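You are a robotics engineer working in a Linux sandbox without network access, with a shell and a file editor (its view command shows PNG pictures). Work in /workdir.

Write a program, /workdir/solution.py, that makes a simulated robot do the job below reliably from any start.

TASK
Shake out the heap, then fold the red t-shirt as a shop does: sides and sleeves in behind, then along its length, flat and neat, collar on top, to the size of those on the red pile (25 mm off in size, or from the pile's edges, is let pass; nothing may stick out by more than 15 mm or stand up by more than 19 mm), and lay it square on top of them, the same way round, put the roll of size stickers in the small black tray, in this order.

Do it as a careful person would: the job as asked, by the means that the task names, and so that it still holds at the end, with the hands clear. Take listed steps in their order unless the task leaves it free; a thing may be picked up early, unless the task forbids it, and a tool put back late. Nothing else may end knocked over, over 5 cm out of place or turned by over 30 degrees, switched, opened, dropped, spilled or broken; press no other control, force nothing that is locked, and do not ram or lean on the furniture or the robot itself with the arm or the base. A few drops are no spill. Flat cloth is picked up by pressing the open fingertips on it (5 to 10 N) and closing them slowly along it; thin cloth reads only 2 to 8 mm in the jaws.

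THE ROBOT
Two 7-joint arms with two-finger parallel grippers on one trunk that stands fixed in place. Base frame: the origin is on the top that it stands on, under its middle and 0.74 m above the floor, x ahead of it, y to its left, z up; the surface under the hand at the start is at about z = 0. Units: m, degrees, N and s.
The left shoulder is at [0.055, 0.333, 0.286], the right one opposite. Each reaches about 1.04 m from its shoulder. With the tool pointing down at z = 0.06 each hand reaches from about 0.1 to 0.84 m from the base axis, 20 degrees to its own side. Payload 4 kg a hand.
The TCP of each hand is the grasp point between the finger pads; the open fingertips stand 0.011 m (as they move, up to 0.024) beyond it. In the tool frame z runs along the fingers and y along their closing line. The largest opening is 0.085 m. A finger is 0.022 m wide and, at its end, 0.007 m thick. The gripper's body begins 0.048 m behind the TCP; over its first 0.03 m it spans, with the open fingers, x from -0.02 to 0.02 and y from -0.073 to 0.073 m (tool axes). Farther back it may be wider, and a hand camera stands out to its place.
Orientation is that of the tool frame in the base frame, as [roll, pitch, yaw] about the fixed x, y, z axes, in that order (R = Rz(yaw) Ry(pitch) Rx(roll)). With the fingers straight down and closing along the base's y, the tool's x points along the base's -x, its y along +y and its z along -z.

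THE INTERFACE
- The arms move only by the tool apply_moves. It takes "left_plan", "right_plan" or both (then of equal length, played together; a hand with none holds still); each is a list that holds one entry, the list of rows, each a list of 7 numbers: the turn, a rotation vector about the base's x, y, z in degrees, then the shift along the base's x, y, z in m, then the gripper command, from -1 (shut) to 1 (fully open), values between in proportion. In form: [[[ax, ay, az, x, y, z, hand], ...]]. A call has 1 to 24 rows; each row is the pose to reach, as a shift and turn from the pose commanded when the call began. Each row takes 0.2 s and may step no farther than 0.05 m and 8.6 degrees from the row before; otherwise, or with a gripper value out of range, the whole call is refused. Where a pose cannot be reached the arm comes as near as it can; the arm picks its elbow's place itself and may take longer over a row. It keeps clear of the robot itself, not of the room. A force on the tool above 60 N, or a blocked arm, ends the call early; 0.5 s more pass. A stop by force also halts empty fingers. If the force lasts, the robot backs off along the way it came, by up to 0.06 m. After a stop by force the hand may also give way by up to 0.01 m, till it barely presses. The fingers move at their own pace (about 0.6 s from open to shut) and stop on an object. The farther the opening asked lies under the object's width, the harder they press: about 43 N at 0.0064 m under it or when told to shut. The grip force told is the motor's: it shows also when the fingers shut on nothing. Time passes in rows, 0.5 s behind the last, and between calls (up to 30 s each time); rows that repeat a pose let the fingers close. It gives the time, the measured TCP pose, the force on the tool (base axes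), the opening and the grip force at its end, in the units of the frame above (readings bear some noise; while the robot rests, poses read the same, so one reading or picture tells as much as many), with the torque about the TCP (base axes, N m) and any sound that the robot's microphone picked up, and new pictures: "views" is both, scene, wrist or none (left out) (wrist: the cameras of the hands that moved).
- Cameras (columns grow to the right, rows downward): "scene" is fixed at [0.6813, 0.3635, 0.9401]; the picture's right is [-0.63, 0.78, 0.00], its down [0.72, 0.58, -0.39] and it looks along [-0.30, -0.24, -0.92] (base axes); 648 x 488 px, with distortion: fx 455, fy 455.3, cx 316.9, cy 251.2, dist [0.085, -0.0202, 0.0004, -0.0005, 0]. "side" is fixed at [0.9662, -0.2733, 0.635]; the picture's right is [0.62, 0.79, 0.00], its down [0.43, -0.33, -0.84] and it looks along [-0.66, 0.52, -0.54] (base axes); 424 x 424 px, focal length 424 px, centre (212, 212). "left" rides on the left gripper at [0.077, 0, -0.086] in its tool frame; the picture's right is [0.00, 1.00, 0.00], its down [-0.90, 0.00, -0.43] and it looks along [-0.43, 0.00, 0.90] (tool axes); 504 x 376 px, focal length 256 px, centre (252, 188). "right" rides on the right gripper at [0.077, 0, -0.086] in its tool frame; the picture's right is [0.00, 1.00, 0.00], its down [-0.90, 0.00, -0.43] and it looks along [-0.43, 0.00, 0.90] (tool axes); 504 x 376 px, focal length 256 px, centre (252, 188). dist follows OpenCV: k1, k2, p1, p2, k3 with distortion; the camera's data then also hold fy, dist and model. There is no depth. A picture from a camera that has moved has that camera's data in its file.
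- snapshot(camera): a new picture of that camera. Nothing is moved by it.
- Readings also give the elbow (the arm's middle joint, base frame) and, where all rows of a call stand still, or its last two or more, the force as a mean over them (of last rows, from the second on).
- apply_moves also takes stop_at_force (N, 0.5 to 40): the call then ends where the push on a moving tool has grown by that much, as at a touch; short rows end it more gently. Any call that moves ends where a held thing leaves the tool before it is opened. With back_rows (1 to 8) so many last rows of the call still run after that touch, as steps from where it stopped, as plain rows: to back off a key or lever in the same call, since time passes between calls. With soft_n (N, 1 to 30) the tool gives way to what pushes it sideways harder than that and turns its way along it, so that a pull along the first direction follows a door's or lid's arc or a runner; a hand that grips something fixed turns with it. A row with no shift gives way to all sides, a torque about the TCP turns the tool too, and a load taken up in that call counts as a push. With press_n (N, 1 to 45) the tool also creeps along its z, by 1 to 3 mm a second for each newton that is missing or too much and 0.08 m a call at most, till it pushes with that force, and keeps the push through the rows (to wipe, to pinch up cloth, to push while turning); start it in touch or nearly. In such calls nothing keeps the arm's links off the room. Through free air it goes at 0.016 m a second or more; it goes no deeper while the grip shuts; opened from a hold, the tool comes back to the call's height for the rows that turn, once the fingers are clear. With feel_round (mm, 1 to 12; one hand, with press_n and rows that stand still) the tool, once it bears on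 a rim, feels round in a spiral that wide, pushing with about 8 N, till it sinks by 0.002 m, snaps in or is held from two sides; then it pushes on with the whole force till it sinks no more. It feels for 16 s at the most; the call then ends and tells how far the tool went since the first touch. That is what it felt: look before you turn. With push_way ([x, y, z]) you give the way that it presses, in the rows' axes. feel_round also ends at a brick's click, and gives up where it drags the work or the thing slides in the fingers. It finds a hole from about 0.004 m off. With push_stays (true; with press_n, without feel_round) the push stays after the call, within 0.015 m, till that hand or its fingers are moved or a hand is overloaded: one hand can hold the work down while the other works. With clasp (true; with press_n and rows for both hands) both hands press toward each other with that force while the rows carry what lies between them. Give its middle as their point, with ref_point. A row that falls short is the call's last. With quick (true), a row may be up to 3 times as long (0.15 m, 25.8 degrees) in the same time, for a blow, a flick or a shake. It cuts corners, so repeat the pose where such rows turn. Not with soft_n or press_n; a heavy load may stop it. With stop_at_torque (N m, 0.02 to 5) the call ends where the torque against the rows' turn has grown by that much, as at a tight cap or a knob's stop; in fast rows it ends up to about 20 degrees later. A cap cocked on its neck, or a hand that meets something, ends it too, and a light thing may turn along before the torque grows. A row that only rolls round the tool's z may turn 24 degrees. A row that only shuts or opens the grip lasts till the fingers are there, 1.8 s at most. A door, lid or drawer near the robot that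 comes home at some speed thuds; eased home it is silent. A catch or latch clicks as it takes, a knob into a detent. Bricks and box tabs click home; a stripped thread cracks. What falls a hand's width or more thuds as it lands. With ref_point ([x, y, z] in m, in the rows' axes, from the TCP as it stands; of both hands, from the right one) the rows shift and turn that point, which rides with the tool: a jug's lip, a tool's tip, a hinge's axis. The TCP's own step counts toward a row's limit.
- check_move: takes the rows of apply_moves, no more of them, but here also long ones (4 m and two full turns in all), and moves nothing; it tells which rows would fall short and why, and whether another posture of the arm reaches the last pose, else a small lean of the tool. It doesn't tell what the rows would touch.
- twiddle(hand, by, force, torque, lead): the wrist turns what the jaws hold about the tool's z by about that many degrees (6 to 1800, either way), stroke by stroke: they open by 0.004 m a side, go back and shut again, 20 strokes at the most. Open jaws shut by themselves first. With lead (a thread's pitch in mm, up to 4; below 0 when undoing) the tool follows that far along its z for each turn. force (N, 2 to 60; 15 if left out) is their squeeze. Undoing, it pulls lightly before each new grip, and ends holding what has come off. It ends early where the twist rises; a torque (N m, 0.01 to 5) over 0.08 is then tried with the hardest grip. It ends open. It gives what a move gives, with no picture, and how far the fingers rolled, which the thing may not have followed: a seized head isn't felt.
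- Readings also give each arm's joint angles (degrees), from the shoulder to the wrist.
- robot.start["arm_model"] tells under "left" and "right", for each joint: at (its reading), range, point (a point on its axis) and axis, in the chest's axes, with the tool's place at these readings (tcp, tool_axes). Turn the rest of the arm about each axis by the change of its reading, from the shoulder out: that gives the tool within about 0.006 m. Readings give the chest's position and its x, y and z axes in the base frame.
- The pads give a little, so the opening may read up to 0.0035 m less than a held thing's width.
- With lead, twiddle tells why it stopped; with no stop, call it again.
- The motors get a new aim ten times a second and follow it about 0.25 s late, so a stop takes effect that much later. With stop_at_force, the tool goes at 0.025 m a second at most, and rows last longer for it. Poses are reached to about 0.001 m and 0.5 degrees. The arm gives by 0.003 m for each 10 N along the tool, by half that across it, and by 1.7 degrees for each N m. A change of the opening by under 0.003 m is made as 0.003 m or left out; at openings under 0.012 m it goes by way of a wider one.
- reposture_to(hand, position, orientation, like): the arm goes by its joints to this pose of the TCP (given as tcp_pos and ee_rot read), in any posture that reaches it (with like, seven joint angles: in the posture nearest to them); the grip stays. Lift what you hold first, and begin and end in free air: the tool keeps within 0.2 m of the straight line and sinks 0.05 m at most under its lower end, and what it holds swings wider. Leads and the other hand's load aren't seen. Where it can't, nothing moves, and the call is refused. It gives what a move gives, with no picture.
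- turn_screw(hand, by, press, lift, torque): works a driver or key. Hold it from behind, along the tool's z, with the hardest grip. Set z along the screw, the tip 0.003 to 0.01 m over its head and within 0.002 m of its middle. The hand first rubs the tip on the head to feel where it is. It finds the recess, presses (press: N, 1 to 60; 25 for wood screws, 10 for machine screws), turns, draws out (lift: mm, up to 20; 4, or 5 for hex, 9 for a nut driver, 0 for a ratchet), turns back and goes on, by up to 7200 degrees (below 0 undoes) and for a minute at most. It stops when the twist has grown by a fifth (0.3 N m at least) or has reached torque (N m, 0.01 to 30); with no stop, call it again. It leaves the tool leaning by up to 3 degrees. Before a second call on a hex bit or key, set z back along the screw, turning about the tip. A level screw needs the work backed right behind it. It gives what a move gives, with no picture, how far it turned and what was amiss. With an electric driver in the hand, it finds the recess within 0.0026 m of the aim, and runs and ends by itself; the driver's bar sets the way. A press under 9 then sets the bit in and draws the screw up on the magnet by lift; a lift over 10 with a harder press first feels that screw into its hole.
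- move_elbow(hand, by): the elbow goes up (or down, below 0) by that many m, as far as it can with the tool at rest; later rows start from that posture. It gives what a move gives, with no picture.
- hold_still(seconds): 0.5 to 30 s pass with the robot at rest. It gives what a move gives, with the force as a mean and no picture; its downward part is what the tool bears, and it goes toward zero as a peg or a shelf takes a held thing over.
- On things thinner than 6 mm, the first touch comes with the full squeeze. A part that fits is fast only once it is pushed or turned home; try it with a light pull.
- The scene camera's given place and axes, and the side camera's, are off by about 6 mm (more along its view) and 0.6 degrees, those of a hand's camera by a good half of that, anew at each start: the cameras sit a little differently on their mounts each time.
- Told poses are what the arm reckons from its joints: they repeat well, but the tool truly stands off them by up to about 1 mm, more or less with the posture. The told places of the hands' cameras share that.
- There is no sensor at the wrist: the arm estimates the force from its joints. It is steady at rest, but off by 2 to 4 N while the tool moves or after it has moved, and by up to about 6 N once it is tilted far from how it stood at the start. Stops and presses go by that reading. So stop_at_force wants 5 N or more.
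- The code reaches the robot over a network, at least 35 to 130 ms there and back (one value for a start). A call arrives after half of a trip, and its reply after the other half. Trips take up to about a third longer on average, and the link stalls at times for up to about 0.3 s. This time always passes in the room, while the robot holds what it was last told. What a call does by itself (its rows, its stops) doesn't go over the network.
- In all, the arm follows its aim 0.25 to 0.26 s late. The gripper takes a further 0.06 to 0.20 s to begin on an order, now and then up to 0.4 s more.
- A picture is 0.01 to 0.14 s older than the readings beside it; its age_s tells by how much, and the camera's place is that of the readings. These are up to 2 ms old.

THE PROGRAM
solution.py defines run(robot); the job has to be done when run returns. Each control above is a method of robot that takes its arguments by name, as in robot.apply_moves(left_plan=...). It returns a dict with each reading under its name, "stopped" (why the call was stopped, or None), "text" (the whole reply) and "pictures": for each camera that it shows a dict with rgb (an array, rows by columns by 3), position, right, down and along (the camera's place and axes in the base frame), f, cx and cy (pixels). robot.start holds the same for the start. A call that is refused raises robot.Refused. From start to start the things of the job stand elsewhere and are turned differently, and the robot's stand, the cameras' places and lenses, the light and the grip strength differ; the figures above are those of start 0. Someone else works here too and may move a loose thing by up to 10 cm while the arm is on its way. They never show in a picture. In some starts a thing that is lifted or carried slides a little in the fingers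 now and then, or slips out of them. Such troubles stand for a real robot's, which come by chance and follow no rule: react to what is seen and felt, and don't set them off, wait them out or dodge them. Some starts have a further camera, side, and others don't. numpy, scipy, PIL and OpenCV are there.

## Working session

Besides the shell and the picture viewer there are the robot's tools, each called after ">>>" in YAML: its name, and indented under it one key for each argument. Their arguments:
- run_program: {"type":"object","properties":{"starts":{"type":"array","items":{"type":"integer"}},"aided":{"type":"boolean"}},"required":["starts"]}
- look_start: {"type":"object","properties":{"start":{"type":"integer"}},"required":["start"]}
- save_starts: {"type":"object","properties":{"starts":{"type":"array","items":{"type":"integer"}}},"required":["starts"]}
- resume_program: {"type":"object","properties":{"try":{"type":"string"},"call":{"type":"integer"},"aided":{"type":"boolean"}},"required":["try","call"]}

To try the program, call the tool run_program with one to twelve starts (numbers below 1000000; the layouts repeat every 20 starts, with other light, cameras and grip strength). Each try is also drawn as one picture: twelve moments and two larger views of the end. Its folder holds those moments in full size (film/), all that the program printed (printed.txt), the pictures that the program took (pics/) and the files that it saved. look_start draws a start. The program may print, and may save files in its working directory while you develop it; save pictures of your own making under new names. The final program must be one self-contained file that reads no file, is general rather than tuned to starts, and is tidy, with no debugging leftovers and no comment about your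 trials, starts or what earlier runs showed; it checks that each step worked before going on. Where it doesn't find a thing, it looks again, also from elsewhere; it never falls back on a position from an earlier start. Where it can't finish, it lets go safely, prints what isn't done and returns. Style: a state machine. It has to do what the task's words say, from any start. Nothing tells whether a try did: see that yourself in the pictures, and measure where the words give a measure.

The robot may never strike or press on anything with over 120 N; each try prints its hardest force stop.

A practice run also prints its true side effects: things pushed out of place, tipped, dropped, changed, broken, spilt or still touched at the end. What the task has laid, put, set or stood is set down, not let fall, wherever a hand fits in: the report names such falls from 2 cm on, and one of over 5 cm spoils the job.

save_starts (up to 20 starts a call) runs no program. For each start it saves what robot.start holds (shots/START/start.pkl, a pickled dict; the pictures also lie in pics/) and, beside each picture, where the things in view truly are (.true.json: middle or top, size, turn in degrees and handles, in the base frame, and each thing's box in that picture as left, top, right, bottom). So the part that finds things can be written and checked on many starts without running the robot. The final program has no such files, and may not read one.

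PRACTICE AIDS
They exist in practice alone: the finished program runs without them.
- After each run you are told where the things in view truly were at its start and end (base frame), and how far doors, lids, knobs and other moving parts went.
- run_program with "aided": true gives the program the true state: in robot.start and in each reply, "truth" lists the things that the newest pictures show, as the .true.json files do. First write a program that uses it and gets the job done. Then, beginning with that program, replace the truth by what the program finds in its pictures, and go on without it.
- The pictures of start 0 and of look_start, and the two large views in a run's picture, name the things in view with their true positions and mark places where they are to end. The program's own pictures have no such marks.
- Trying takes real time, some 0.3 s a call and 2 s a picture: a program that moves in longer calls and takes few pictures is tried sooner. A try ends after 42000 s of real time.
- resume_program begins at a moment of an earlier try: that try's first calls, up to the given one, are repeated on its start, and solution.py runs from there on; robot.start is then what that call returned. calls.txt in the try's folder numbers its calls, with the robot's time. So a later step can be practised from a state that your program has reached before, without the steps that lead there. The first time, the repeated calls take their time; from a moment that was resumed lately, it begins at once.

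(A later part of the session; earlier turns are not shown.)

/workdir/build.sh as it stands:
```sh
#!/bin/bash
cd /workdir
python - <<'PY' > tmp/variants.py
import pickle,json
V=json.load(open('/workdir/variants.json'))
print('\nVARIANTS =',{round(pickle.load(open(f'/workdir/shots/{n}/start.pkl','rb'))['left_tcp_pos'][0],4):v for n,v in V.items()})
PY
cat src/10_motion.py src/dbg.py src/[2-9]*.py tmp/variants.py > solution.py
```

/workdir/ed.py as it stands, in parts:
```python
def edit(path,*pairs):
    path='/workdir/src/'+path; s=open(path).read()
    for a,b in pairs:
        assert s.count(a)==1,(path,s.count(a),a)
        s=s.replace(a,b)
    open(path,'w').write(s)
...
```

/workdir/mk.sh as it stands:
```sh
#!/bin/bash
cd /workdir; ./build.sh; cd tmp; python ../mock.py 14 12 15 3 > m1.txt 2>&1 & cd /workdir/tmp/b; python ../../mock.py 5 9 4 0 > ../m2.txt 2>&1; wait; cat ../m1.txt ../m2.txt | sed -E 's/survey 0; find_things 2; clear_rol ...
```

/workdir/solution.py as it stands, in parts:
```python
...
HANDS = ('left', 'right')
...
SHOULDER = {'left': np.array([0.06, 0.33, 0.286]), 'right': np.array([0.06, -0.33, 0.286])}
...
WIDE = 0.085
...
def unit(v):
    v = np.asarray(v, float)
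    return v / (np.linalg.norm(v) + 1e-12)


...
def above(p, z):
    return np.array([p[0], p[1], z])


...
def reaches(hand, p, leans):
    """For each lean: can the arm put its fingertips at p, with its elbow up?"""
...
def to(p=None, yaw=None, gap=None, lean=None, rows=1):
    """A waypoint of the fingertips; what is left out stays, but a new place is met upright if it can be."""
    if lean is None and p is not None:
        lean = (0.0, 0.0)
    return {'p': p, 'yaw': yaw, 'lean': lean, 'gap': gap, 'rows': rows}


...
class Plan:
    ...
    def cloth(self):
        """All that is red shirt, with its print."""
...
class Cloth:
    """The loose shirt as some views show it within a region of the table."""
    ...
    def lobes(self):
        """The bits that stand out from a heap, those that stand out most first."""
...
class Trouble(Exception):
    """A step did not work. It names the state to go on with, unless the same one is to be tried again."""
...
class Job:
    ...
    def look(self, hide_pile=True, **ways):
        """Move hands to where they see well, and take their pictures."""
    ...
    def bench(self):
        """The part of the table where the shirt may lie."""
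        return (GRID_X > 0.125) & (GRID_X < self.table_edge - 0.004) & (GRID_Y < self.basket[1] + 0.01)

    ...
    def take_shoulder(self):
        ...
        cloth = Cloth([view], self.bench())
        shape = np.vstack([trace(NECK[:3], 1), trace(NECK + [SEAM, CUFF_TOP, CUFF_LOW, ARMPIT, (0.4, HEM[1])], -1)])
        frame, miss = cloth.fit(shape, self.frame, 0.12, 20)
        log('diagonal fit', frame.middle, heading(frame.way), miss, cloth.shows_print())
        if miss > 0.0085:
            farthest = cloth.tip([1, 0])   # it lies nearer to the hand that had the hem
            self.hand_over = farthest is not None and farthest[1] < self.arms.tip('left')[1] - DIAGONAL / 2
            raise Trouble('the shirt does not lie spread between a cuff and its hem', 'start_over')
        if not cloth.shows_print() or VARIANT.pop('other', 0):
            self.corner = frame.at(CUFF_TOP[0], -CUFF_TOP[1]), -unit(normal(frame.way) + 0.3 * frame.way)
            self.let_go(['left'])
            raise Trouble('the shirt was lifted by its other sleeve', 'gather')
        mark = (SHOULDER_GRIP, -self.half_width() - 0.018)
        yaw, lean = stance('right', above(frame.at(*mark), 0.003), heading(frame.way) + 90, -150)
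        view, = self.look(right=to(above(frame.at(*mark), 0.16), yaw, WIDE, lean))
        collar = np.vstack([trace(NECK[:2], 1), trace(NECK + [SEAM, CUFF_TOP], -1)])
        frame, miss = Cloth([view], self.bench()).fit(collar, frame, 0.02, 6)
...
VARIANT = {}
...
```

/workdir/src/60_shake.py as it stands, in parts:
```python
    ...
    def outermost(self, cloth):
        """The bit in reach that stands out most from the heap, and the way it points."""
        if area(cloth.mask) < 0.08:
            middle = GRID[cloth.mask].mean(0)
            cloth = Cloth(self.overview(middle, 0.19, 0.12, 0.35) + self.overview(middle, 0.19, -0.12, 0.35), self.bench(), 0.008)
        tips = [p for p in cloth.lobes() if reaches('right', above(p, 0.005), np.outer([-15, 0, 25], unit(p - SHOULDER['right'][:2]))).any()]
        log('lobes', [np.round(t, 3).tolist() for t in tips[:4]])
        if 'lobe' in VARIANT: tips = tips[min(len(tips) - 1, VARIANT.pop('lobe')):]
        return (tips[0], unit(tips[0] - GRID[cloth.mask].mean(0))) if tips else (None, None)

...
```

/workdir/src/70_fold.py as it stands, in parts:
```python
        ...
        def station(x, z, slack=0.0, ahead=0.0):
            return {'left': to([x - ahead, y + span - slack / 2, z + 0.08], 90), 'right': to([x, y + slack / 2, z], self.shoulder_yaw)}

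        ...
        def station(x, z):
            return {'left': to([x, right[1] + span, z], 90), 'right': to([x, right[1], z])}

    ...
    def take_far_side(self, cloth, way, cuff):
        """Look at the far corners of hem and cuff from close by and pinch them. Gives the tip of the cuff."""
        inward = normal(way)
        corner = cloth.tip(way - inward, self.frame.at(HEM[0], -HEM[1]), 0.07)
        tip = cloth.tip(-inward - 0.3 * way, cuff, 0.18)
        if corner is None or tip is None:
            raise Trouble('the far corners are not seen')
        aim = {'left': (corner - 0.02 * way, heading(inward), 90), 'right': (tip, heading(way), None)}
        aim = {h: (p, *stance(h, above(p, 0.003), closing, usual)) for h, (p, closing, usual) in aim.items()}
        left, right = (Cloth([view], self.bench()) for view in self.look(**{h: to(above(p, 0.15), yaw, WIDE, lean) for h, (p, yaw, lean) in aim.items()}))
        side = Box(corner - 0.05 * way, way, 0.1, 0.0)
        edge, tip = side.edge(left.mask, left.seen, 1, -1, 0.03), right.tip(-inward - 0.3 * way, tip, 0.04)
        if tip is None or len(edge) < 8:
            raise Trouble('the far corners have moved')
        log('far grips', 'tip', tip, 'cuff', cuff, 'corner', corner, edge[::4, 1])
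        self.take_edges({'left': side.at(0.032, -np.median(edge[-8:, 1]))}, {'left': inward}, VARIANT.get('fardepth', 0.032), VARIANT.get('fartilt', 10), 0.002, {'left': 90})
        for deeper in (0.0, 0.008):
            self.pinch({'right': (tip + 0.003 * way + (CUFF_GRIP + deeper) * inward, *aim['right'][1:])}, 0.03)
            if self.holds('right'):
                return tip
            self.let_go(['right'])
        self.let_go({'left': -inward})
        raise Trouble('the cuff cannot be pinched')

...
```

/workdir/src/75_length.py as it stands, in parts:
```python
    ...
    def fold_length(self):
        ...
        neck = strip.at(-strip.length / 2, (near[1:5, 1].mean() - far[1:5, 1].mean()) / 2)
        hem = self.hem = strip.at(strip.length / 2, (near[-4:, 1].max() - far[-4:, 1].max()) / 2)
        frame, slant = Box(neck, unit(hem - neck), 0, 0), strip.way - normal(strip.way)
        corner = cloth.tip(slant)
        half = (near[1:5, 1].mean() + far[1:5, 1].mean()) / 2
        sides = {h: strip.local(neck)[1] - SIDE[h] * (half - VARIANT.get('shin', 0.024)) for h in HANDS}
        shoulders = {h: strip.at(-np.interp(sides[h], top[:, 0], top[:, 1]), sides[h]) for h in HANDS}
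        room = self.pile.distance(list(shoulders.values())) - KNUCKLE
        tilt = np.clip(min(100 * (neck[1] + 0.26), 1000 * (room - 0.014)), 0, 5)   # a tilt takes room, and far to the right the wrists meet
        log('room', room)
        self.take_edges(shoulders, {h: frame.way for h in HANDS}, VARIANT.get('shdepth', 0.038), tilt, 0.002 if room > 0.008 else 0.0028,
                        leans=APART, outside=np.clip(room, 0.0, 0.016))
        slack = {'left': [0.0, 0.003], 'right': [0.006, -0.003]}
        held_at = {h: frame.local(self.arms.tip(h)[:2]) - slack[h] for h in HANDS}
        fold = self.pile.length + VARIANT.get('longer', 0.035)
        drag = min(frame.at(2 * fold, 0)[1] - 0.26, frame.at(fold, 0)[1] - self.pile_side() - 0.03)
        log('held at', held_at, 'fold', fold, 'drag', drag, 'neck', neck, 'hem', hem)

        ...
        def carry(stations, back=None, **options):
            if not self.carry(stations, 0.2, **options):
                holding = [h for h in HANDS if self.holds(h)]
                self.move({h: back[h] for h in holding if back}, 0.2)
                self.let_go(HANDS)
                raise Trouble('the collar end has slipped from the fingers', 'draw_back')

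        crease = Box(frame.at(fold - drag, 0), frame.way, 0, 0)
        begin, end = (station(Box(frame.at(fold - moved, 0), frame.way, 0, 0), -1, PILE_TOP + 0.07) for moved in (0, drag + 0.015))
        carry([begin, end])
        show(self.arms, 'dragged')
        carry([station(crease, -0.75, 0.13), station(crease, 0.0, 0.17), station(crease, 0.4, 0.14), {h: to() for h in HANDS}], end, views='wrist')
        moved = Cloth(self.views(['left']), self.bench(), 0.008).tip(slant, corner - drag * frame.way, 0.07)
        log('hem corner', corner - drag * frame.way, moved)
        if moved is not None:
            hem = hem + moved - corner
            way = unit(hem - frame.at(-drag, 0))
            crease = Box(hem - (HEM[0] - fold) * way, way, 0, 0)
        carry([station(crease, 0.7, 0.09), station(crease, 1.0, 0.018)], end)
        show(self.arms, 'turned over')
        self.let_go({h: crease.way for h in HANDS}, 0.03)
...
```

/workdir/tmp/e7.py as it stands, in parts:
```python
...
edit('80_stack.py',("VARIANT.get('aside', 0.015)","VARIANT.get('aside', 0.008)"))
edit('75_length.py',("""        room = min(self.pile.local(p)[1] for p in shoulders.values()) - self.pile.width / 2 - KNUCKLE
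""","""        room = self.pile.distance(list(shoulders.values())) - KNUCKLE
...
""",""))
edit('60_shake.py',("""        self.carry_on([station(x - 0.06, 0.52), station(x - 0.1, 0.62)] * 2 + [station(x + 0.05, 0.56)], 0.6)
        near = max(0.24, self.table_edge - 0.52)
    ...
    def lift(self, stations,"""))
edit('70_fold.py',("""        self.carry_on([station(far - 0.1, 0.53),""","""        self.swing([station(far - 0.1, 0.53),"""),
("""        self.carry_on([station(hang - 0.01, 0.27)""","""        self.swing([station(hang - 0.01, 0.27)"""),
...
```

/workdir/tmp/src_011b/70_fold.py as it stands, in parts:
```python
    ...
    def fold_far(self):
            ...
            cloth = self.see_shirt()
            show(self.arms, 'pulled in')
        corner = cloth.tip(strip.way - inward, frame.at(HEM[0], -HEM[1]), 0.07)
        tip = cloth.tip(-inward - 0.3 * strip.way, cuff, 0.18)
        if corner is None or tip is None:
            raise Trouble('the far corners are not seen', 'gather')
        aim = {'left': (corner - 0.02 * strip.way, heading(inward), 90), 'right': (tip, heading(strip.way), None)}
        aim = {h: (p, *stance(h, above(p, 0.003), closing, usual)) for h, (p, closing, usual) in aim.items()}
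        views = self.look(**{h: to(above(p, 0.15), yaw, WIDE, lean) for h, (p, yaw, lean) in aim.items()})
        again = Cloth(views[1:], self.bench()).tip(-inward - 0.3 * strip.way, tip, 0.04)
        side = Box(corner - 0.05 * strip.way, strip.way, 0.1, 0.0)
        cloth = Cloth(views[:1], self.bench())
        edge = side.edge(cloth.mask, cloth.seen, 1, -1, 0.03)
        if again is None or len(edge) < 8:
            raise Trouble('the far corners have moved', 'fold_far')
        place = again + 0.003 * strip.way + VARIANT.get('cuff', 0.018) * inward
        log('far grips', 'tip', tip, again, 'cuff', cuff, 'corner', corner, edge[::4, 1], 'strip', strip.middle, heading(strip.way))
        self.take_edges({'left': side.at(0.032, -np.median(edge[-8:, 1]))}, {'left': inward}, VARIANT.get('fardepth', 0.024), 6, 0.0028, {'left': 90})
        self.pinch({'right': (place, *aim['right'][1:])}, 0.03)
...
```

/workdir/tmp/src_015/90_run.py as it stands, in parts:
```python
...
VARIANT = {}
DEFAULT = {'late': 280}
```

```bash
cd /workdir; cat src/20_vision.py src/30_things.py src/40_cloth.py
```

```text
# ---------------------------------------------------------------- seeing

CELL = 0.0025
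GRID_X, GRID_Y = np.meshgrid(np.arange(0.0, 1.0, CELL), np.arange(-0.85, 1.05, CELL), indexing='ij')
GRID = np.stack([GRID_X, GRID_Y], -1)
PILE_TOP, TRAY_SIZE, TRAY_TOP, ROLL_SIZE, ROLL_TOP, BASKET_TOP = 0.039, 0.11, 0.025, 0.052, 0.028, 0.10
SUN_OFFSET, WAVE_SLANT = 0.067, 1.8   # the print of a folded shirt: its sun from the middle, its waves from square


def cells(points):
    """Row and column of places on the table, as fractions."""
    return (np.asarray(points)[..., :2] - GRID[0, 0]) / CELL


def sample(layer, points):
    at = np.moveaxis(cells(points), -1, 0)
    return ndimage.map_coordinates(layer.astype(np.float32, copy=False), at, order=1, mode='nearest')


def disc(radius):
    n = 2 * int(round(radius / CELL)) + 1
    return cv2.getStructuringElement(cv2.MORPH_ELLIPSE, (n, n))


def morph(mask, operation, radius):
    return cv2.morphologyEx(mask.astype(np.uint8), operation, disc(radius)) > 0


def polygon(points):
    mask = np.zeros(GRID_X.shape, np.uint8)
    cv2.fillPoly(mask, [np.round(cells(points)[:, ::-1]).astype(np.int32)], 1)
    return mask > 0


def blobs(mask, least_area):
    """The connected parts of a mask, largest first."""
    count, labels, stats, _ = cv2.connectedComponentsWithStats(mask.astype(np.uint8))
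    order = sorted(range(1, count), key=lambda i: -stats[i, 4])
    return [labels == i for i in order if stats[i, 4] * CELL ** 2 >= least_area]


def outline(mask):
    found, _ = cv2.findContours(mask.astype(np.uint8), cv2.RETR_EXTERNAL, cv2.CHAIN_APPROX_NONE)
    return np.vstack(found)[:, 0, ::-1] * CELL + GRID[0, 0] if found else np.zeros((0, 2))


def filled(mask):
    found, _ = cv2.findContours(mask.astype(np.uint8), cv2.RETR_EXTERNAL, cv2.CHAIN_APPROX_SIMPLE)
    return cv2.drawContours(np.zeros(mask.shape, np.uint8), found, -1, 1, -1) > 0


def area(mask):
    return float(mask.sum()) * CELL ** 2


class View:
    """One picture of a hand's camera, its colours told against the table's."""

    def __init__(self, picture, gap):
        self.origin = np.array(picture['position'], float)
        self.axes = np.array([picture['right'], picture['down'], picture['along']], float)
        self.focal, self.middle = picture['f'], np.array([picture['cx'], picture['cy']], float)
        rgb = cv2.GaussianBlur(np.asarray(picture['rgb'], np.float32), (0, 0), 0.6) + 6
        row, column = np.indices(rgb.shape[:2])
        ahead, aside = (row - self.middle[1]) / self.focal, np.abs(column - self.middle[0]) / self.focal
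        clear = (ahead < 0.09) | ((gap > 0.08) & ((ahead < 0.14) | ((aside < 0.3) & (ahead < 0.62))))
        tone = self.tones(rgb)
        wood = clear & (np.abs(tone[..., 0] - 0.2) < 0.2) & (np.abs(tone[..., 1] - 0.35) < 0.22) & (rgb[..., 1] > 60)
        table = np.median(rgb[wood], axis=0) if wood.sum() > 500 else np.array([160.0, 130.0, 95.0])
        self.image = np.dstack([rgb / table, clear]).astype(np.float32)

    @staticmethod
    def tones(rgb):
        """Red over green, green over blue, and brightness, as logarithms."""
        r, g, b = np.moveaxis(np.log(np.maximum(rgb, 1e-3)), -1, 0)
        return np.stack([r - g, g - b, g], -1)

    def pixels(self, points):
        local = (np.asarray(points) - self.origin) @ self.axes.T
        return self.middle + self.focal * local[..., :2] / np.maximum(local[..., 2:], 1e-3)

    def shadow(self, points, z=0.0):
        """Where points in the air seem to lie on the level z."""
        rays = np.asarray(points) - self.origin
        return (self.origin + rays * ((z - self.origin[2]) / np.minimum(rays[:, 2], -0.01))[:, None])[:, :2]

    def hide(self, points, radius=0.0):
        """Blind the view to all that the hull of these points covers."""
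        depth = (np.asarray(points) - self.origin) @ self.axes[2]
        front = depth > 0.03
        rim = np.array([along(a) for a in range(0, 360, 45)])
        spots = self.pixels(np.asarray(points)[front])[:, None] + (self.focal * radius / depth[front])[:, None, None] * rim
        if front.any():
            clear = np.ascontiguousarray(self.image[..., 3])
            cv2.fillConvexPoly(clear, cv2.convexHull(np.clip(spots, -5000, 5000).reshape(-1, 2).astype(np.int32)), 0)
            self.image[..., 3] = clear

    def plan(self, z=0.0):
        """The picture as it looks from straight above, if all in it lay at the level z."""
        at = self.pixels(np.dstack([GRID, np.full(GRID_X.shape, z)])).astype(np.float32)
        image = cv2.remap(self.image, at[..., 0], at[..., 1], cv2.INTER_LINEAR)
        slant = np.linalg.norm(GRID - self.origin[:2], axis=-1) / (self.origin[2] - z)
        return Plan(image[..., :3], (image[..., 3] > 0.99) & (slant < 1.6), slant)


class Plan:
    """A map of the table: which cells are seen, and their kinds of colour."""

    def __init__(self, colour, seen, slant):
        self.colour, self.seen, self.slant = colour, seen, slant
        warm, yellow, light = np.moveaxis(View.tones(colour), -1, 0)
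        self.red = seen & (warm > 0.33) & (yellow < 0.25)
        self.yellow = seen & (((yellow > 0.4) & (light > -0.3)) | ((yellow > 0.17) & (light > 0.1)))
        self.teal = seen & (warm < -0.5)
        grey = seen & (warm < 0.2) & (warm + yellow < -0.24)
        self.dark = ((grey & (light < -0.1)) | (seen & (light < -1.05))) & ~self.teal & ~self.red
        self.bright = seen & (colour[..., 1] > 0.8) & ~self.teal & ~self.red

    @staticmethod
    def merge(plans):
        """Each cell from the view that sees it most nearly from above."""
        slants = np.array([np.where(p.seen, p.slant, np.inf) for p in plans])
        colour = np.take_along_axis(np.array([p.colour for p in plans]), slants.argmin(0)[None, ..., None], 0)[0]
        return Plan(colour, np.isfinite(slants.min(0)), slants.min(0))

    def cloth(self):
        """All that is red shirt, with its print."""
        red = morph(self.red, cv2.MORPH_OPEN, CELL)
        near = cv2.distanceTransform((~red).astype(np.uint8), cv2.DIST_L2, 3) * CELL < 0.12
        inked = (self.yellow | self.teal | self.dark) & near
        parts = blobs(morph(red | inked, cv2.MORPH_CLOSE, 0.005), 0.0004)
        return filled(sum((p for p in parts if area(p & red) > 0.15 * area(p)), np.zeros(red.shape, int)) > 0)


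class Box:
    """A rectangle on the table: its middle, the way from its collar to its foot, its length and width."""

    def __init__(self, middle, way, length, width):
        self.middle, self.way, self.length, self.width = np.asarray(middle), np.asarray(way), length, width

    @staticmethod
    def around(mask, way):
        """The rectangle that a mask fills, its length as near to way as can be."""
        points = GRID[mask]
        turn = cv2.minAreaRect(outline(mask).astype(np.float32))[2]
        way = along(wrap(turn, heading(way), 90))
        frame = np.array([way, normal(way)])
        low, high = np.percentile(points @ frame.T, [0.3, 99.7], axis=0)
        return Box((low + high) / 2 @ frame, way, *(high - low + CELL))

    def at(self, down, across):
        return self.middle + down * self.way + across * normal(self.way)

    def local(self, points):
        return (np.asarray(points) - self.middle) @ np.array([self.way, normal(self.way)]).T

    def corners(self, margin=0.0):
        return np.array([self.at(a * (self.length / 2 + margin), b * (self.width / 2 + margin))
                         for a, b in ((-1, -1), (-1, 1), (1, 1), (1, -1))])

    def distance(self, points):
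        """How far the nearest of these points lies outside."""
        return np.linalg.norm(np.maximum(np.abs(self.local(points)) - [self.length / 2, self.width / 2], 0), axis=-1).min()

    def edge(self, mask, seen, axis, sign, reach=0.05, span=0.8):
        """Where the mask ends along one side: rows of (place along that side, distance from the middle)."""
        half = np.array([self.length, self.width]) / 2
        places, depths = np.linspace(-span, span, 25) * half[1 - axis], half[axis] + np.arange(-reach, reach, 0.001)
        local = np.zeros((len(places), len(depths), 2))
        local[..., axis], local[..., 1 - axis] = sign * depths, places[:, None]
        points = self.middle + local @ np.array([self.way, normal(self.way)])
        outside = sample(mask, points) < 0.5
        first = outside.argmax(1)
        good = (first > 0) & (sample(seen, points[np.arange(len(places)), np.minimum(first + 4, len(depths) - 1)]) > 0.9)
        return np.c_[places, depths[first]][good]

    def fitted(self, mask, seen):
        """This box set on the mask's straight sides and foot and on its collar's peaks; None if they are not seen."""
        box = self
        for _ in range(3):
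            edges = {(axis, sign): box.edge(mask, seen, axis, sign) for axis in (0, 1) for sign in (-1, 1)}
            if min(len(e) for e in edges.values()) < 6:
                return None
            slopes = [(1 if axis else -1) * sign * (e[6:, 1] - e[:-6, 1]) / (e[6:, 0] - e[:-6, 0])
                      for (axis, sign), e in edges.items() if (axis, sign) != (0, -1)]
            collar, foot = np.percentile(edges[0, -1][:, 1], 92), np.median(edges[0, 1][:, 1])
            right, left = np.median(edges[1, -1][:, 1]), np.median(edges[1, 1][:, 1])
            way = along(heading(box.way) + np.degrees(np.median(np.concatenate(slopes + [[0.0]]))))
            box = Box(box.at((foot - collar) / 2, (left - right) / 2), way, collar + foot, left + right)
        return box


def find_roll(view):
    """The middle of the white ring with its dark core."""
    plan = view.plan(ROLL_TOP)
    blue = np.where(plan.seen, np.log(np.maximum(plan.colour[..., 2], 1e-3)), 0).astype(np.float32)
    radius = np.hypot(*(np.indices((37, 37)) - 18)) * CELL

    def mean(layer, inner, outer):
        ring = ((radius >= inner) & (radius <= outer)).astype(np.float32)
        return cv2.filter2D(layer, -1, ring / ring.sum())

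    ring = mean(blue, 0.015, 0.024)
    spread = np.sqrt(np.maximum(mean(blue ** 2, 0.015, 0.024) - ring ** 2, 0))
    score = np.minimum(ring - mean(blue, 0, 0.009), ring - mean(blue, 0.034, 0.043)) - spread
    score[(mean(plan.seen.astype(np.float32), 0, 0.03) < 0.98) | (ring < 0.15)] = 0
    best = np.unravel_index(score.argmax(), score.shape)
    if score[best] < 0.2:
        return None
    near = (np.linalg.norm(GRID - GRID[best], axis=-1) < 0.012) & (score > 0.7 * score[best])
    return GRID[near].mean(0)


def find_tray(view):
    """The dark square that stands free on the table."""
    plan = view.plan(TRAY_TOP - 0.005)
    if not plan.dark.any():
        return None
    part = ndimage.find_objects(plan.seen.astype(int))[0]
    dark = filled(morph(plan.dark, cv2.MORPH_CLOSE, 0.005))
    layers = [layer[part].astype(np.float32) for layer in (dark, plan.seen, plan.seen & ~plan.dark & ~plan.red)]
    offsets = np.moveaxis(np.indices((81, 81)) - 40, 0, -1) * CELL
    angles, scores = np.arange(-45, 45, 3), []
    for angle in angles:
        size = 2 * np.abs(offsets @ np.array([along(angle), along(angle + 90)]).T).max(-1)
        inside = np.clip((TRAY_SIZE - size) / (2 * CELL) + 0.5, 0, 1)
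        around = (size < TRAY_SIZE + 0.03) - inside
        solid, seen, clear = (cv2.filter2D(layer, -1, kernel / kernel.sum(), borderType=cv2.BORDER_CONSTANT)
                              for layer, kernel in zip(layers, (inside, inside + around, around)))
        scores.append(np.where((solid > 0.85) & (seen > 0.95) & (clear > 0.62), 2 * solid + clear, 0))
    scores = np.array(scores)
    if scores.max() == 0:
        return None
    turns, rows, columns = np.nonzero(scores > scores.max() - 0.03)
    way = along(heading(np.mean([along(4 * a) for a in angles[turns]], 0)) / 4)
    return Box(GRID[part][rows, columns].mean(0), way, TRAY_SIZE, TRAY_SIZE)


def find_basket(view, tray):
    """The basket's corner nearest to the work: its far and its right edge."""
    plan = view.plan(BASKET_TOP)
    solid = filled(morph(morph(plan.dark | plan.red, cv2.MORPH_CLOSE, 0.005), cv2.MORPH_OPEN, 0.005))
    beyond = (GRID_Y > tray.middle[1] - 0.05) & (GRID_X > 0.15) & (GRID_X < tray.middle[0] + 0.2)
    rim = view.shadow([above(p, TRAY_TOP) for p in tray.corners(0.015)], BASKET_TOP)
    parts = blobs(solid & beyond & ~polygon(rim), 0.01)
    if not parts:
        return None
    points = GRID[parts[0]]
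    right = np.percentile(points[:, 1], 0.5)
    return np.array([np.percentile(points[points[:, 1] < right + 0.08, 0], 99.5), right])


def find_table_edge(view):
    """How far ahead the table ends: the first line across the view at which the colour jumps."""
    plan = view.plan(0.0)
    tones = cv2.blur(View.tones(plan.colour), (9, 1))
    jump = np.linalg.norm(tones[4:] - tones[:-4], axis=-1)
    bare = plan.seen & ~np.roll(plan.dark | plan.red, 3, axis=0)
    usable = plan.seen[4:] & bare[:-4] & (np.abs(GRID_Y[4:] - view.origin[1]) < 0.3)
    level = np.array([np.percentile(j[u], 35) if u.sum() > 60 else 0 for j, u in zip(jump, usable)])
    level[GRID_X[4:, 0] < 0.56] = 0
    if level.max() < 0.06:
        return None
    first = int(np.argmax(level > max(0.06, 0.3 * level.max())))
    return GRID_X[first + 2 + level[first:first + 5].argmax(), 0]


def find_print(plan):
    """Where a folded shirt lies, to judge by the sun and the waves of its print; the waves lie away from the collar."""
    for waves in blobs(morph(plan.teal, cv2.MORPH_CLOSE, 0.005), 0.002):
        middle = GRID[waves].mean(0)
        way = np.linalg.eigh(np.cov(GRID[waves].T))[1][:, 0]
        sun = morph(plan.bright & (np.linalg.norm(GRID - middle, axis=-1) < 0.11) & plan.cloth(), cv2.MORPH_OPEN, 0.02)
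        if area(sun) > 0.0025:
            sun = GRID[blobs(sun, 0)[0]].mean(0)
            way = along(heading(way * np.sign(way @ (middle - sun))) - WAVE_SLANT)
            return Box(sun - SUN_OFFSET * way, way, 0.355, 0.278)
    return None


def find_pile(view):
    """The top one of the folded shirts, by its outline or, if the one below sticks out, by its print."""
    plan = view.plan(PILE_TOP)
    rough = find_print(plan)
    pile = rough and rough.fitted(plan.cloth(), plan.seen)
    return pile if pile and np.linalg.norm(pile.corners() - rough.corners(), axis=1).max() < 0.02 else rough


# The flat shirt, as (down from the collar's peaks, across from the middle).
PRINT_AREA = 0.02
NECK = [(0.025, 0.0), (0.019, 0.042), (0.0, 0.076), (0.013, 0.094)]
SEAM, CUFF_TOP, CUFF_LOW, ARMPIT, HEM = (0.056, 0.218), (0.155, 0.384), (0.278, 0.31), (0.263, 0.257), (0.672, 0.252)


def trace(corners, side=1, step=0.01):
    """Evenly spaced points along a line through corners, on one side of the shirt."""
    corners = np.array(corners) * [1, side]
    way = np.r_[0, np.cumsum(np.linalg.norm(np.diff(corners, axis=0), axis=1))]
    at = np.arange(0, way[-1], step)
    return np.c_[np.interp(at, way, corners[:, 0]), np.interp(at, way, corners[:, 1])]


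def frame_through(marks, places):
    """The shirt's frame that puts two of its points on two places, as well as can be."""
    marks, places = np.array(marks), np.array(places)[:, :2]
    way = along(heading(places[1] - places[0]) - heading(marks[1] - marks[0]))
    return Box(places.mean(0) - marks.mean(0) @ np.array([way, normal(way)]), way, 0, 0)


class Cloth:
    """The loose shirt as some views show it within a region of the table."""

    def __init__(self, views, region, z=0.003):
        plans = [view.plan(z) for view in views]
        for plan in plans:
            plan.seen &= region
        self.plan = Plan.merge(plans)
        self.seen = self.plan.seen
        parts = blobs(self.plan.cloth(), 0.003)
        self.mask = parts[0] if parts else np.zeros_like(self.seen)
        for plan in plans:
            self.mask &= ~plan.seen | morph(plan.cloth(), cv2.MORPH_DILATE, 0.005)
        self.sure = morph(self.seen, cv2.MORPH_ERODE, 0.0075)
        rim = outline(self.mask)
        self.rim = rim[sample(self.sure, rim) > 0.5]
        marks = np.ones(self.mask.shape, np.uint8)
        marks[tuple(np.round(cells(self.rim)).astype(int).T)] = 0
        self.to_rim = cv2.distanceTransform(marks, cv2.DIST_L2, 5) * CELL

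    def fit(self, shape, guess, shift, turn):
        """Lay an outline on the cloth's rim, near a guess. Gives the frame and the mean miss."""
        costs = np.where(self.sure, np.minimum(self.to_rim, 0.025), 0.01).astype(np.float32)
        pivot = shape.mean(0)
        centre, angle = guess.at(*pivot), heading(guess.way)
        for count in (10, 3, 3):
            steps = np.linspace(-1, 1, 2 * count + 1)
            shifts = np.stack(np.meshgrid(steps, steps), -1).reshape(-1, 2) * shift + centre
            angles = angle + turn * np.linspace(-1, 1, min(2 * count + 1, 13))
            misses = np.array([sample(costs, shifts[:, None] + (shape - pivot) @ np.array([along(a), along(a + 90)])).mean(1)
                               for a in angles])
            i, j = np.unravel_index(misses.argmin(), misses.shape)
            centre, angle, shift, turn = shifts[j], angles[i], 1.2 * shift / count, turn / 4
        frame = Box(centre - pivot @ np.array([along(angle), along(angle + 90)]), along(angle), 0, 0)
        return frame, float(misses.min())

    def tip(self, way, near=None, reach=1.0):
        """The point of the rim farthest along way (within reach of near); None if there is no rim."""
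        rim = self.rim if near is None else self.rim[np.linalg.norm(self.rim - near, axis=1) < reach]
        if len(rim) == 0:
            return None
        lead = rim @ unit(way)
        best = rim[lead.argmax()]
        return rim[(lead > lead.max() - 0.003) & (np.linalg.norm(rim - best, axis=1) < 0.02)].mean(0)

    def inward(self, point, radius=0.04):
        """The way from a point of the rim into the cloth."""
        close = self.mask & (np.linalg.norm(GRID - point, axis=-1) < radius)
        return unit(GRID[close].mean(0) - point) if close.any() else np.zeros(2)

    def lobes(self):
        """The bits that stand out from a heap, those that stand out most first."""
        middle = GRID[self.mask].mean(0)
        reach = np.linalg.norm(self.rim - middle, axis=1)
        tips = []
        for i in np.argsort(-reach):
            if all(np.linalg.norm(self.rim[i] - tip) > 0.07 for tip in tips):
                tips.append(self.rim[i])
        return tips

    def ink(self):
        """The area of the print's sun and waves that shows."""
        inked = morph(self.plan.teal | self.plan.bright, cv2.MORPH_OPEN, 0.0075)
        return area(inked & morph(self.mask, cv2.MORPH_ERODE, 0.01))

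    def shows_print(self):
        return self.ink() > 0.15 * PRINT_AREA

    def strays(self, box):
        """How far the cloth reaches beyond a box."""
        return float((np.abs(box.local(self.rim)) - [box.length / 2, box.width / 2]).max(initial=0.0))
```

```bash
cd /workdir; cat > final.py <<'E'
"""Builds the tidy solution.py from src/."""
import glob, re, ast, sys
text = open('/workdir/src/head.txt').read() + ''.join(open(f).read() for f in sorted(glob.glob('/workdir/src/[1-9]*.py')))
text = text.replace(" or VARIANT.pop('other', 0)", '')
text = re.sub(r"VARIANT\.get\('(?!late|stop)\w+', ([-0-9.]+)\)", r'\1', text)
keep = [l for l in text.split('\n') if not re.match(r"\s*(log|show|remember)\(|\s*state = restore", l) and 'VARIANT' not in l and not l.startswith('DEFAULT')]
text = '\n'.join(keep).rstrip('\n') + '\n'
ast.parse(text)
open(sys.argv[1] if len(sys.argv) > 1 else '/workdir/solution.py', 'w').write(text)
print(len(keep), 'lines')
E
cat > src/head.txt <<'E'
"""Shake out a red t-shirt, fold it, lay it on the red pile, then put the roll of stickers in the tray.

The states of the machine (class Job), in their usual order:
  survey, find_things               find the pile, the tray, the basket and the table's edge
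  clear_roll, clear_tray            set both aside, to make room for the shirt
  gather, shake, spread             from the heap to a shirt that is held by a cuff and a corner of its hem
  take_shoulder, turn_over          lay it on its front
  fold_near, fold_far, fold_length  sides and sleeves in behind, then the collar end over onto the hem
  stack, inspect                    lay it on the pile and see that it lies square
  return_tray, stow_roll, check_roll, leave
A state that has not worked raises Trouble. It is then tried again, or one of start_over, draw_back,
take_off and give_up follows.
"""
E
python final.py tmp/final_try.py; python -m pyflakes tmp/final_try.py 2>&1 | head; grep -n "VARIANT\|log(\|show(" tmp/final_try.py; awk '{ if (length($0)>140) c++ } END {print c, "lines >140"}' tmp/final_try.py; (time ./mk.sh) 2>&1 | cut -c1-400
```

```text
1423 lines
python3.13: No module named pyflakes
292:        r, g, b = np.moveaxis(np.log(np.maximum(rgb, 1e-3)), -1, 0)
413:    blue = np.where(plan.seen, np.log(np.maximum(plan.colour[..., 2], 1e-3)), 0).astype(np.float32)
3 lines >140

start 14  surey fings clell cleay gater shake sprad taker turer folar folar folth stack insct retay stoll chell leaveDone.  time 277 calls 116  
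start 12  surey fings clell cleay gater shake sprad taker turer folar folar folth stack insct retay stoll chell leaveDone.  time 282 calls 117  
start 15  surey fings clell cleay gater shake sprad taker turer folar folar folth stack insct retay stoll chell leaveDone.  time 267 calls 111  
start 3  surey fings clell cleay gater shake sprad taker turer folar folar folth stack insct retay stoll chell leaveDone.  time 265 calls 110  
start 5  surey fings clell cleay gater shake sprad taker turer folar folar folth stack insct retay stoll chell leaveDone.  time 256 calls 107  
start 9  surey fings clell cleay gater shake sprad taker turer folar folar folth stack insct retay stoll chell leaveDone.  time 263 calls 109  
start 4  surey fings clell cleay gater shake sprad taker turer folar folar folth stack insct retay stoll chell leaveDone.  time 280 calls 117  
start 0  surey fings clell cleay gater shake sprad taker turer folar folar folth stack insct retay stoll chell leaveDone.  time 266 calls 110  

real	1m11.060s
user	2m11.938s
sys	0m1.783s
```

```bash
cd /workdir; ls runs/015_start56 | head -20; sed -n 30,34p runs/015_start56/calls.txt | cut -c1-400; cat > lint.py <<'E'
import ast,sys,re,builtins,symtable
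src=open(sys.argv[1]).read(); tree=ast.parse(src)
words=re.findall(r'\w+',src)
from collections import Counter
C=Counter(words)
for n in ast.walk(tree):
    if isinstance(n,(ast.FunctionDef,ast.ClassDef)) and C[n.name]<2: print('unused def',n.name)
    if isinstance(n,ast.Attribute) and isinstance(n.ctx,ast.Store) and len(re.findall(r'\.'+n.attr+r'\b',src))<2: print('unused attr',n.attr)
for n in tree.body:
    if isinstance(n,ast.Assign):
        for t in ast.walk(n):
            if isinstance(t,ast.Name) and isinstance(t.ctx,ast.Store) and C[t.id]<2: print('unused const',t.id)
for f in ast.walk(tree):
    if isinstance(f,ast.FunctionDef):
        st={t.id for t in ast.walk(f) if isinstance(t,ast.Name) and isinstance(t.ctx,ast.Store)}|{a.arg for a in f.args.args}
        ld={t.id for t in ast.walk(f) if isinstance(t,ast.Name) and isinstance(t.ctx,ast.Load)}
        if st-ld-{'_','self'}: print('unused local',f.name,st-ld)
top=symtable.symtable(src,'x','exec'); G={s.get_name() for s in top.get_symbols() if s.is_assigned() or s.is_imported()}
def walk(t):
    for s in t.get_symbols():
        if s.is_global() and s.get_name() not in G and not hasattr(builtins,s.get_name()): print('undefined',t.get_name(),s.get_name())
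    for c in t.get_children(): walk(c)
walk(top)
for i,l in enumerate(src.split('\n')):
    if len(l)>138: print(i+1,len(l),l.strip()[:90])
E
python lint.py tmp/final_try.py
```

```text
calls.txt
film
film.png
log.txt
pics
printed.txt
solution.py
states.txt
30 87.7 s apply_moves
31 91.0 s apply_moves
32 92.4 s apply_moves
33 93.4 s apply_moves
34 96.4 s apply_moves
unused def run
977 141 tips = [p for p in cloth.lobes() if reaches('right', above(p, 0.005), np.outer([-15, 0, 25
1176 154 left, right = (Cloth([view], self.bench()) for view in self.look(**{h: to(above(p, 0.15), 
1243 140 tilt = np.clip(min(100 * (neck[1] + 0.26), 1000 * (room - 0.014)), 0, 5)   # a tilt takes 
1266 147 carry([station(crease, -0.75, 0.13), station(crease, 0.0, 0.17), station(crease, 0.4, 0.14
```

```bash
cd /workdir; python3 - <<'E'
from ed import *
edit('60_shake.py', ("""        tips = [p for p in cloth.lobes() if reaches('right', above(p, 0.005), np.outer([-15, 0, 25], unit(p - SHOULDER['right'][:2]))).any()]
""", """        tips = [p for p in cloth.lobes()
                if reaches('right', above(p, 0.005), np.outer([-15, 0, 25], unit(p - SHOULDER['right'][:2]))).any()]
"""))
edit('70_fold.py', ("""        left, right = (Cloth([view], self.bench()) for view in self.look(**{h: to(above(p, 0.15), yaw, WIDE, lean) for h, (p, yaw, lean) in aim.items()}))
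""", """        views = self.look(**{h: to(above(p, 0.15), yaw, WIDE, lean) for h, (p, yaw, lean) in aim.items()})
        left, right = (Cloth([view], self.bench()) for view in views)
"""))
edit('75_length.py', ("""        tilt = np.clip(min(100 * (neck[1] + 0.26), 1000 * (room - 0.014)), 0, 5)   # a tilt takes room, and far to the right the wrists meet
""", """        # A tilt takes room, and far to the right the wrists would meet.
        tilt = np.clip(min(100 * (neck[1] + 0.26), 1000 * (room - 0.014)), 0, 5)
"""), ("""        carry([station(crease, -0.75, 0.13), station(crease, 0.0, 0.17), station(crease, 0.4, 0.14), {h: to() for h in HANDS}], end, views='wrist')
""", """        over = [station(crease, share, z) for share, z in ((-0.75, 0.13), (0.0, 0.17), (0.4, 0.14))]
        carry(over + [{h: to() for h in HANDS}], end, views='wrist')
"""))
E
sed -i "s/DEFAULT = {'late': 280}/DEFAULT = {'late': 300}/" src/90_run.py; cat variants.json; ./build.sh; python final.py tmp/final_try.py; python lint.py tmp/final_try.py; cd tmp; python ../mock.py 3 | cut -c1-250; cd ..; rm -rf tmp/src_016; cp -r src tmp/src_016; tail -5 solution.py
```

```text
{}
1427 lines
unused def run
start 3
 surey fings clell cleay gater shake sprad taker turer folar folar folth stack insct retay stoll chell leaveDone.

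time 265 calls 110 {'roll': array([0.506, 0.341]), 'tray': array([0.505, 0.342])}

VARIANT = {}
DEFAULT = {'late': 300}

VARIANTS = {}
```

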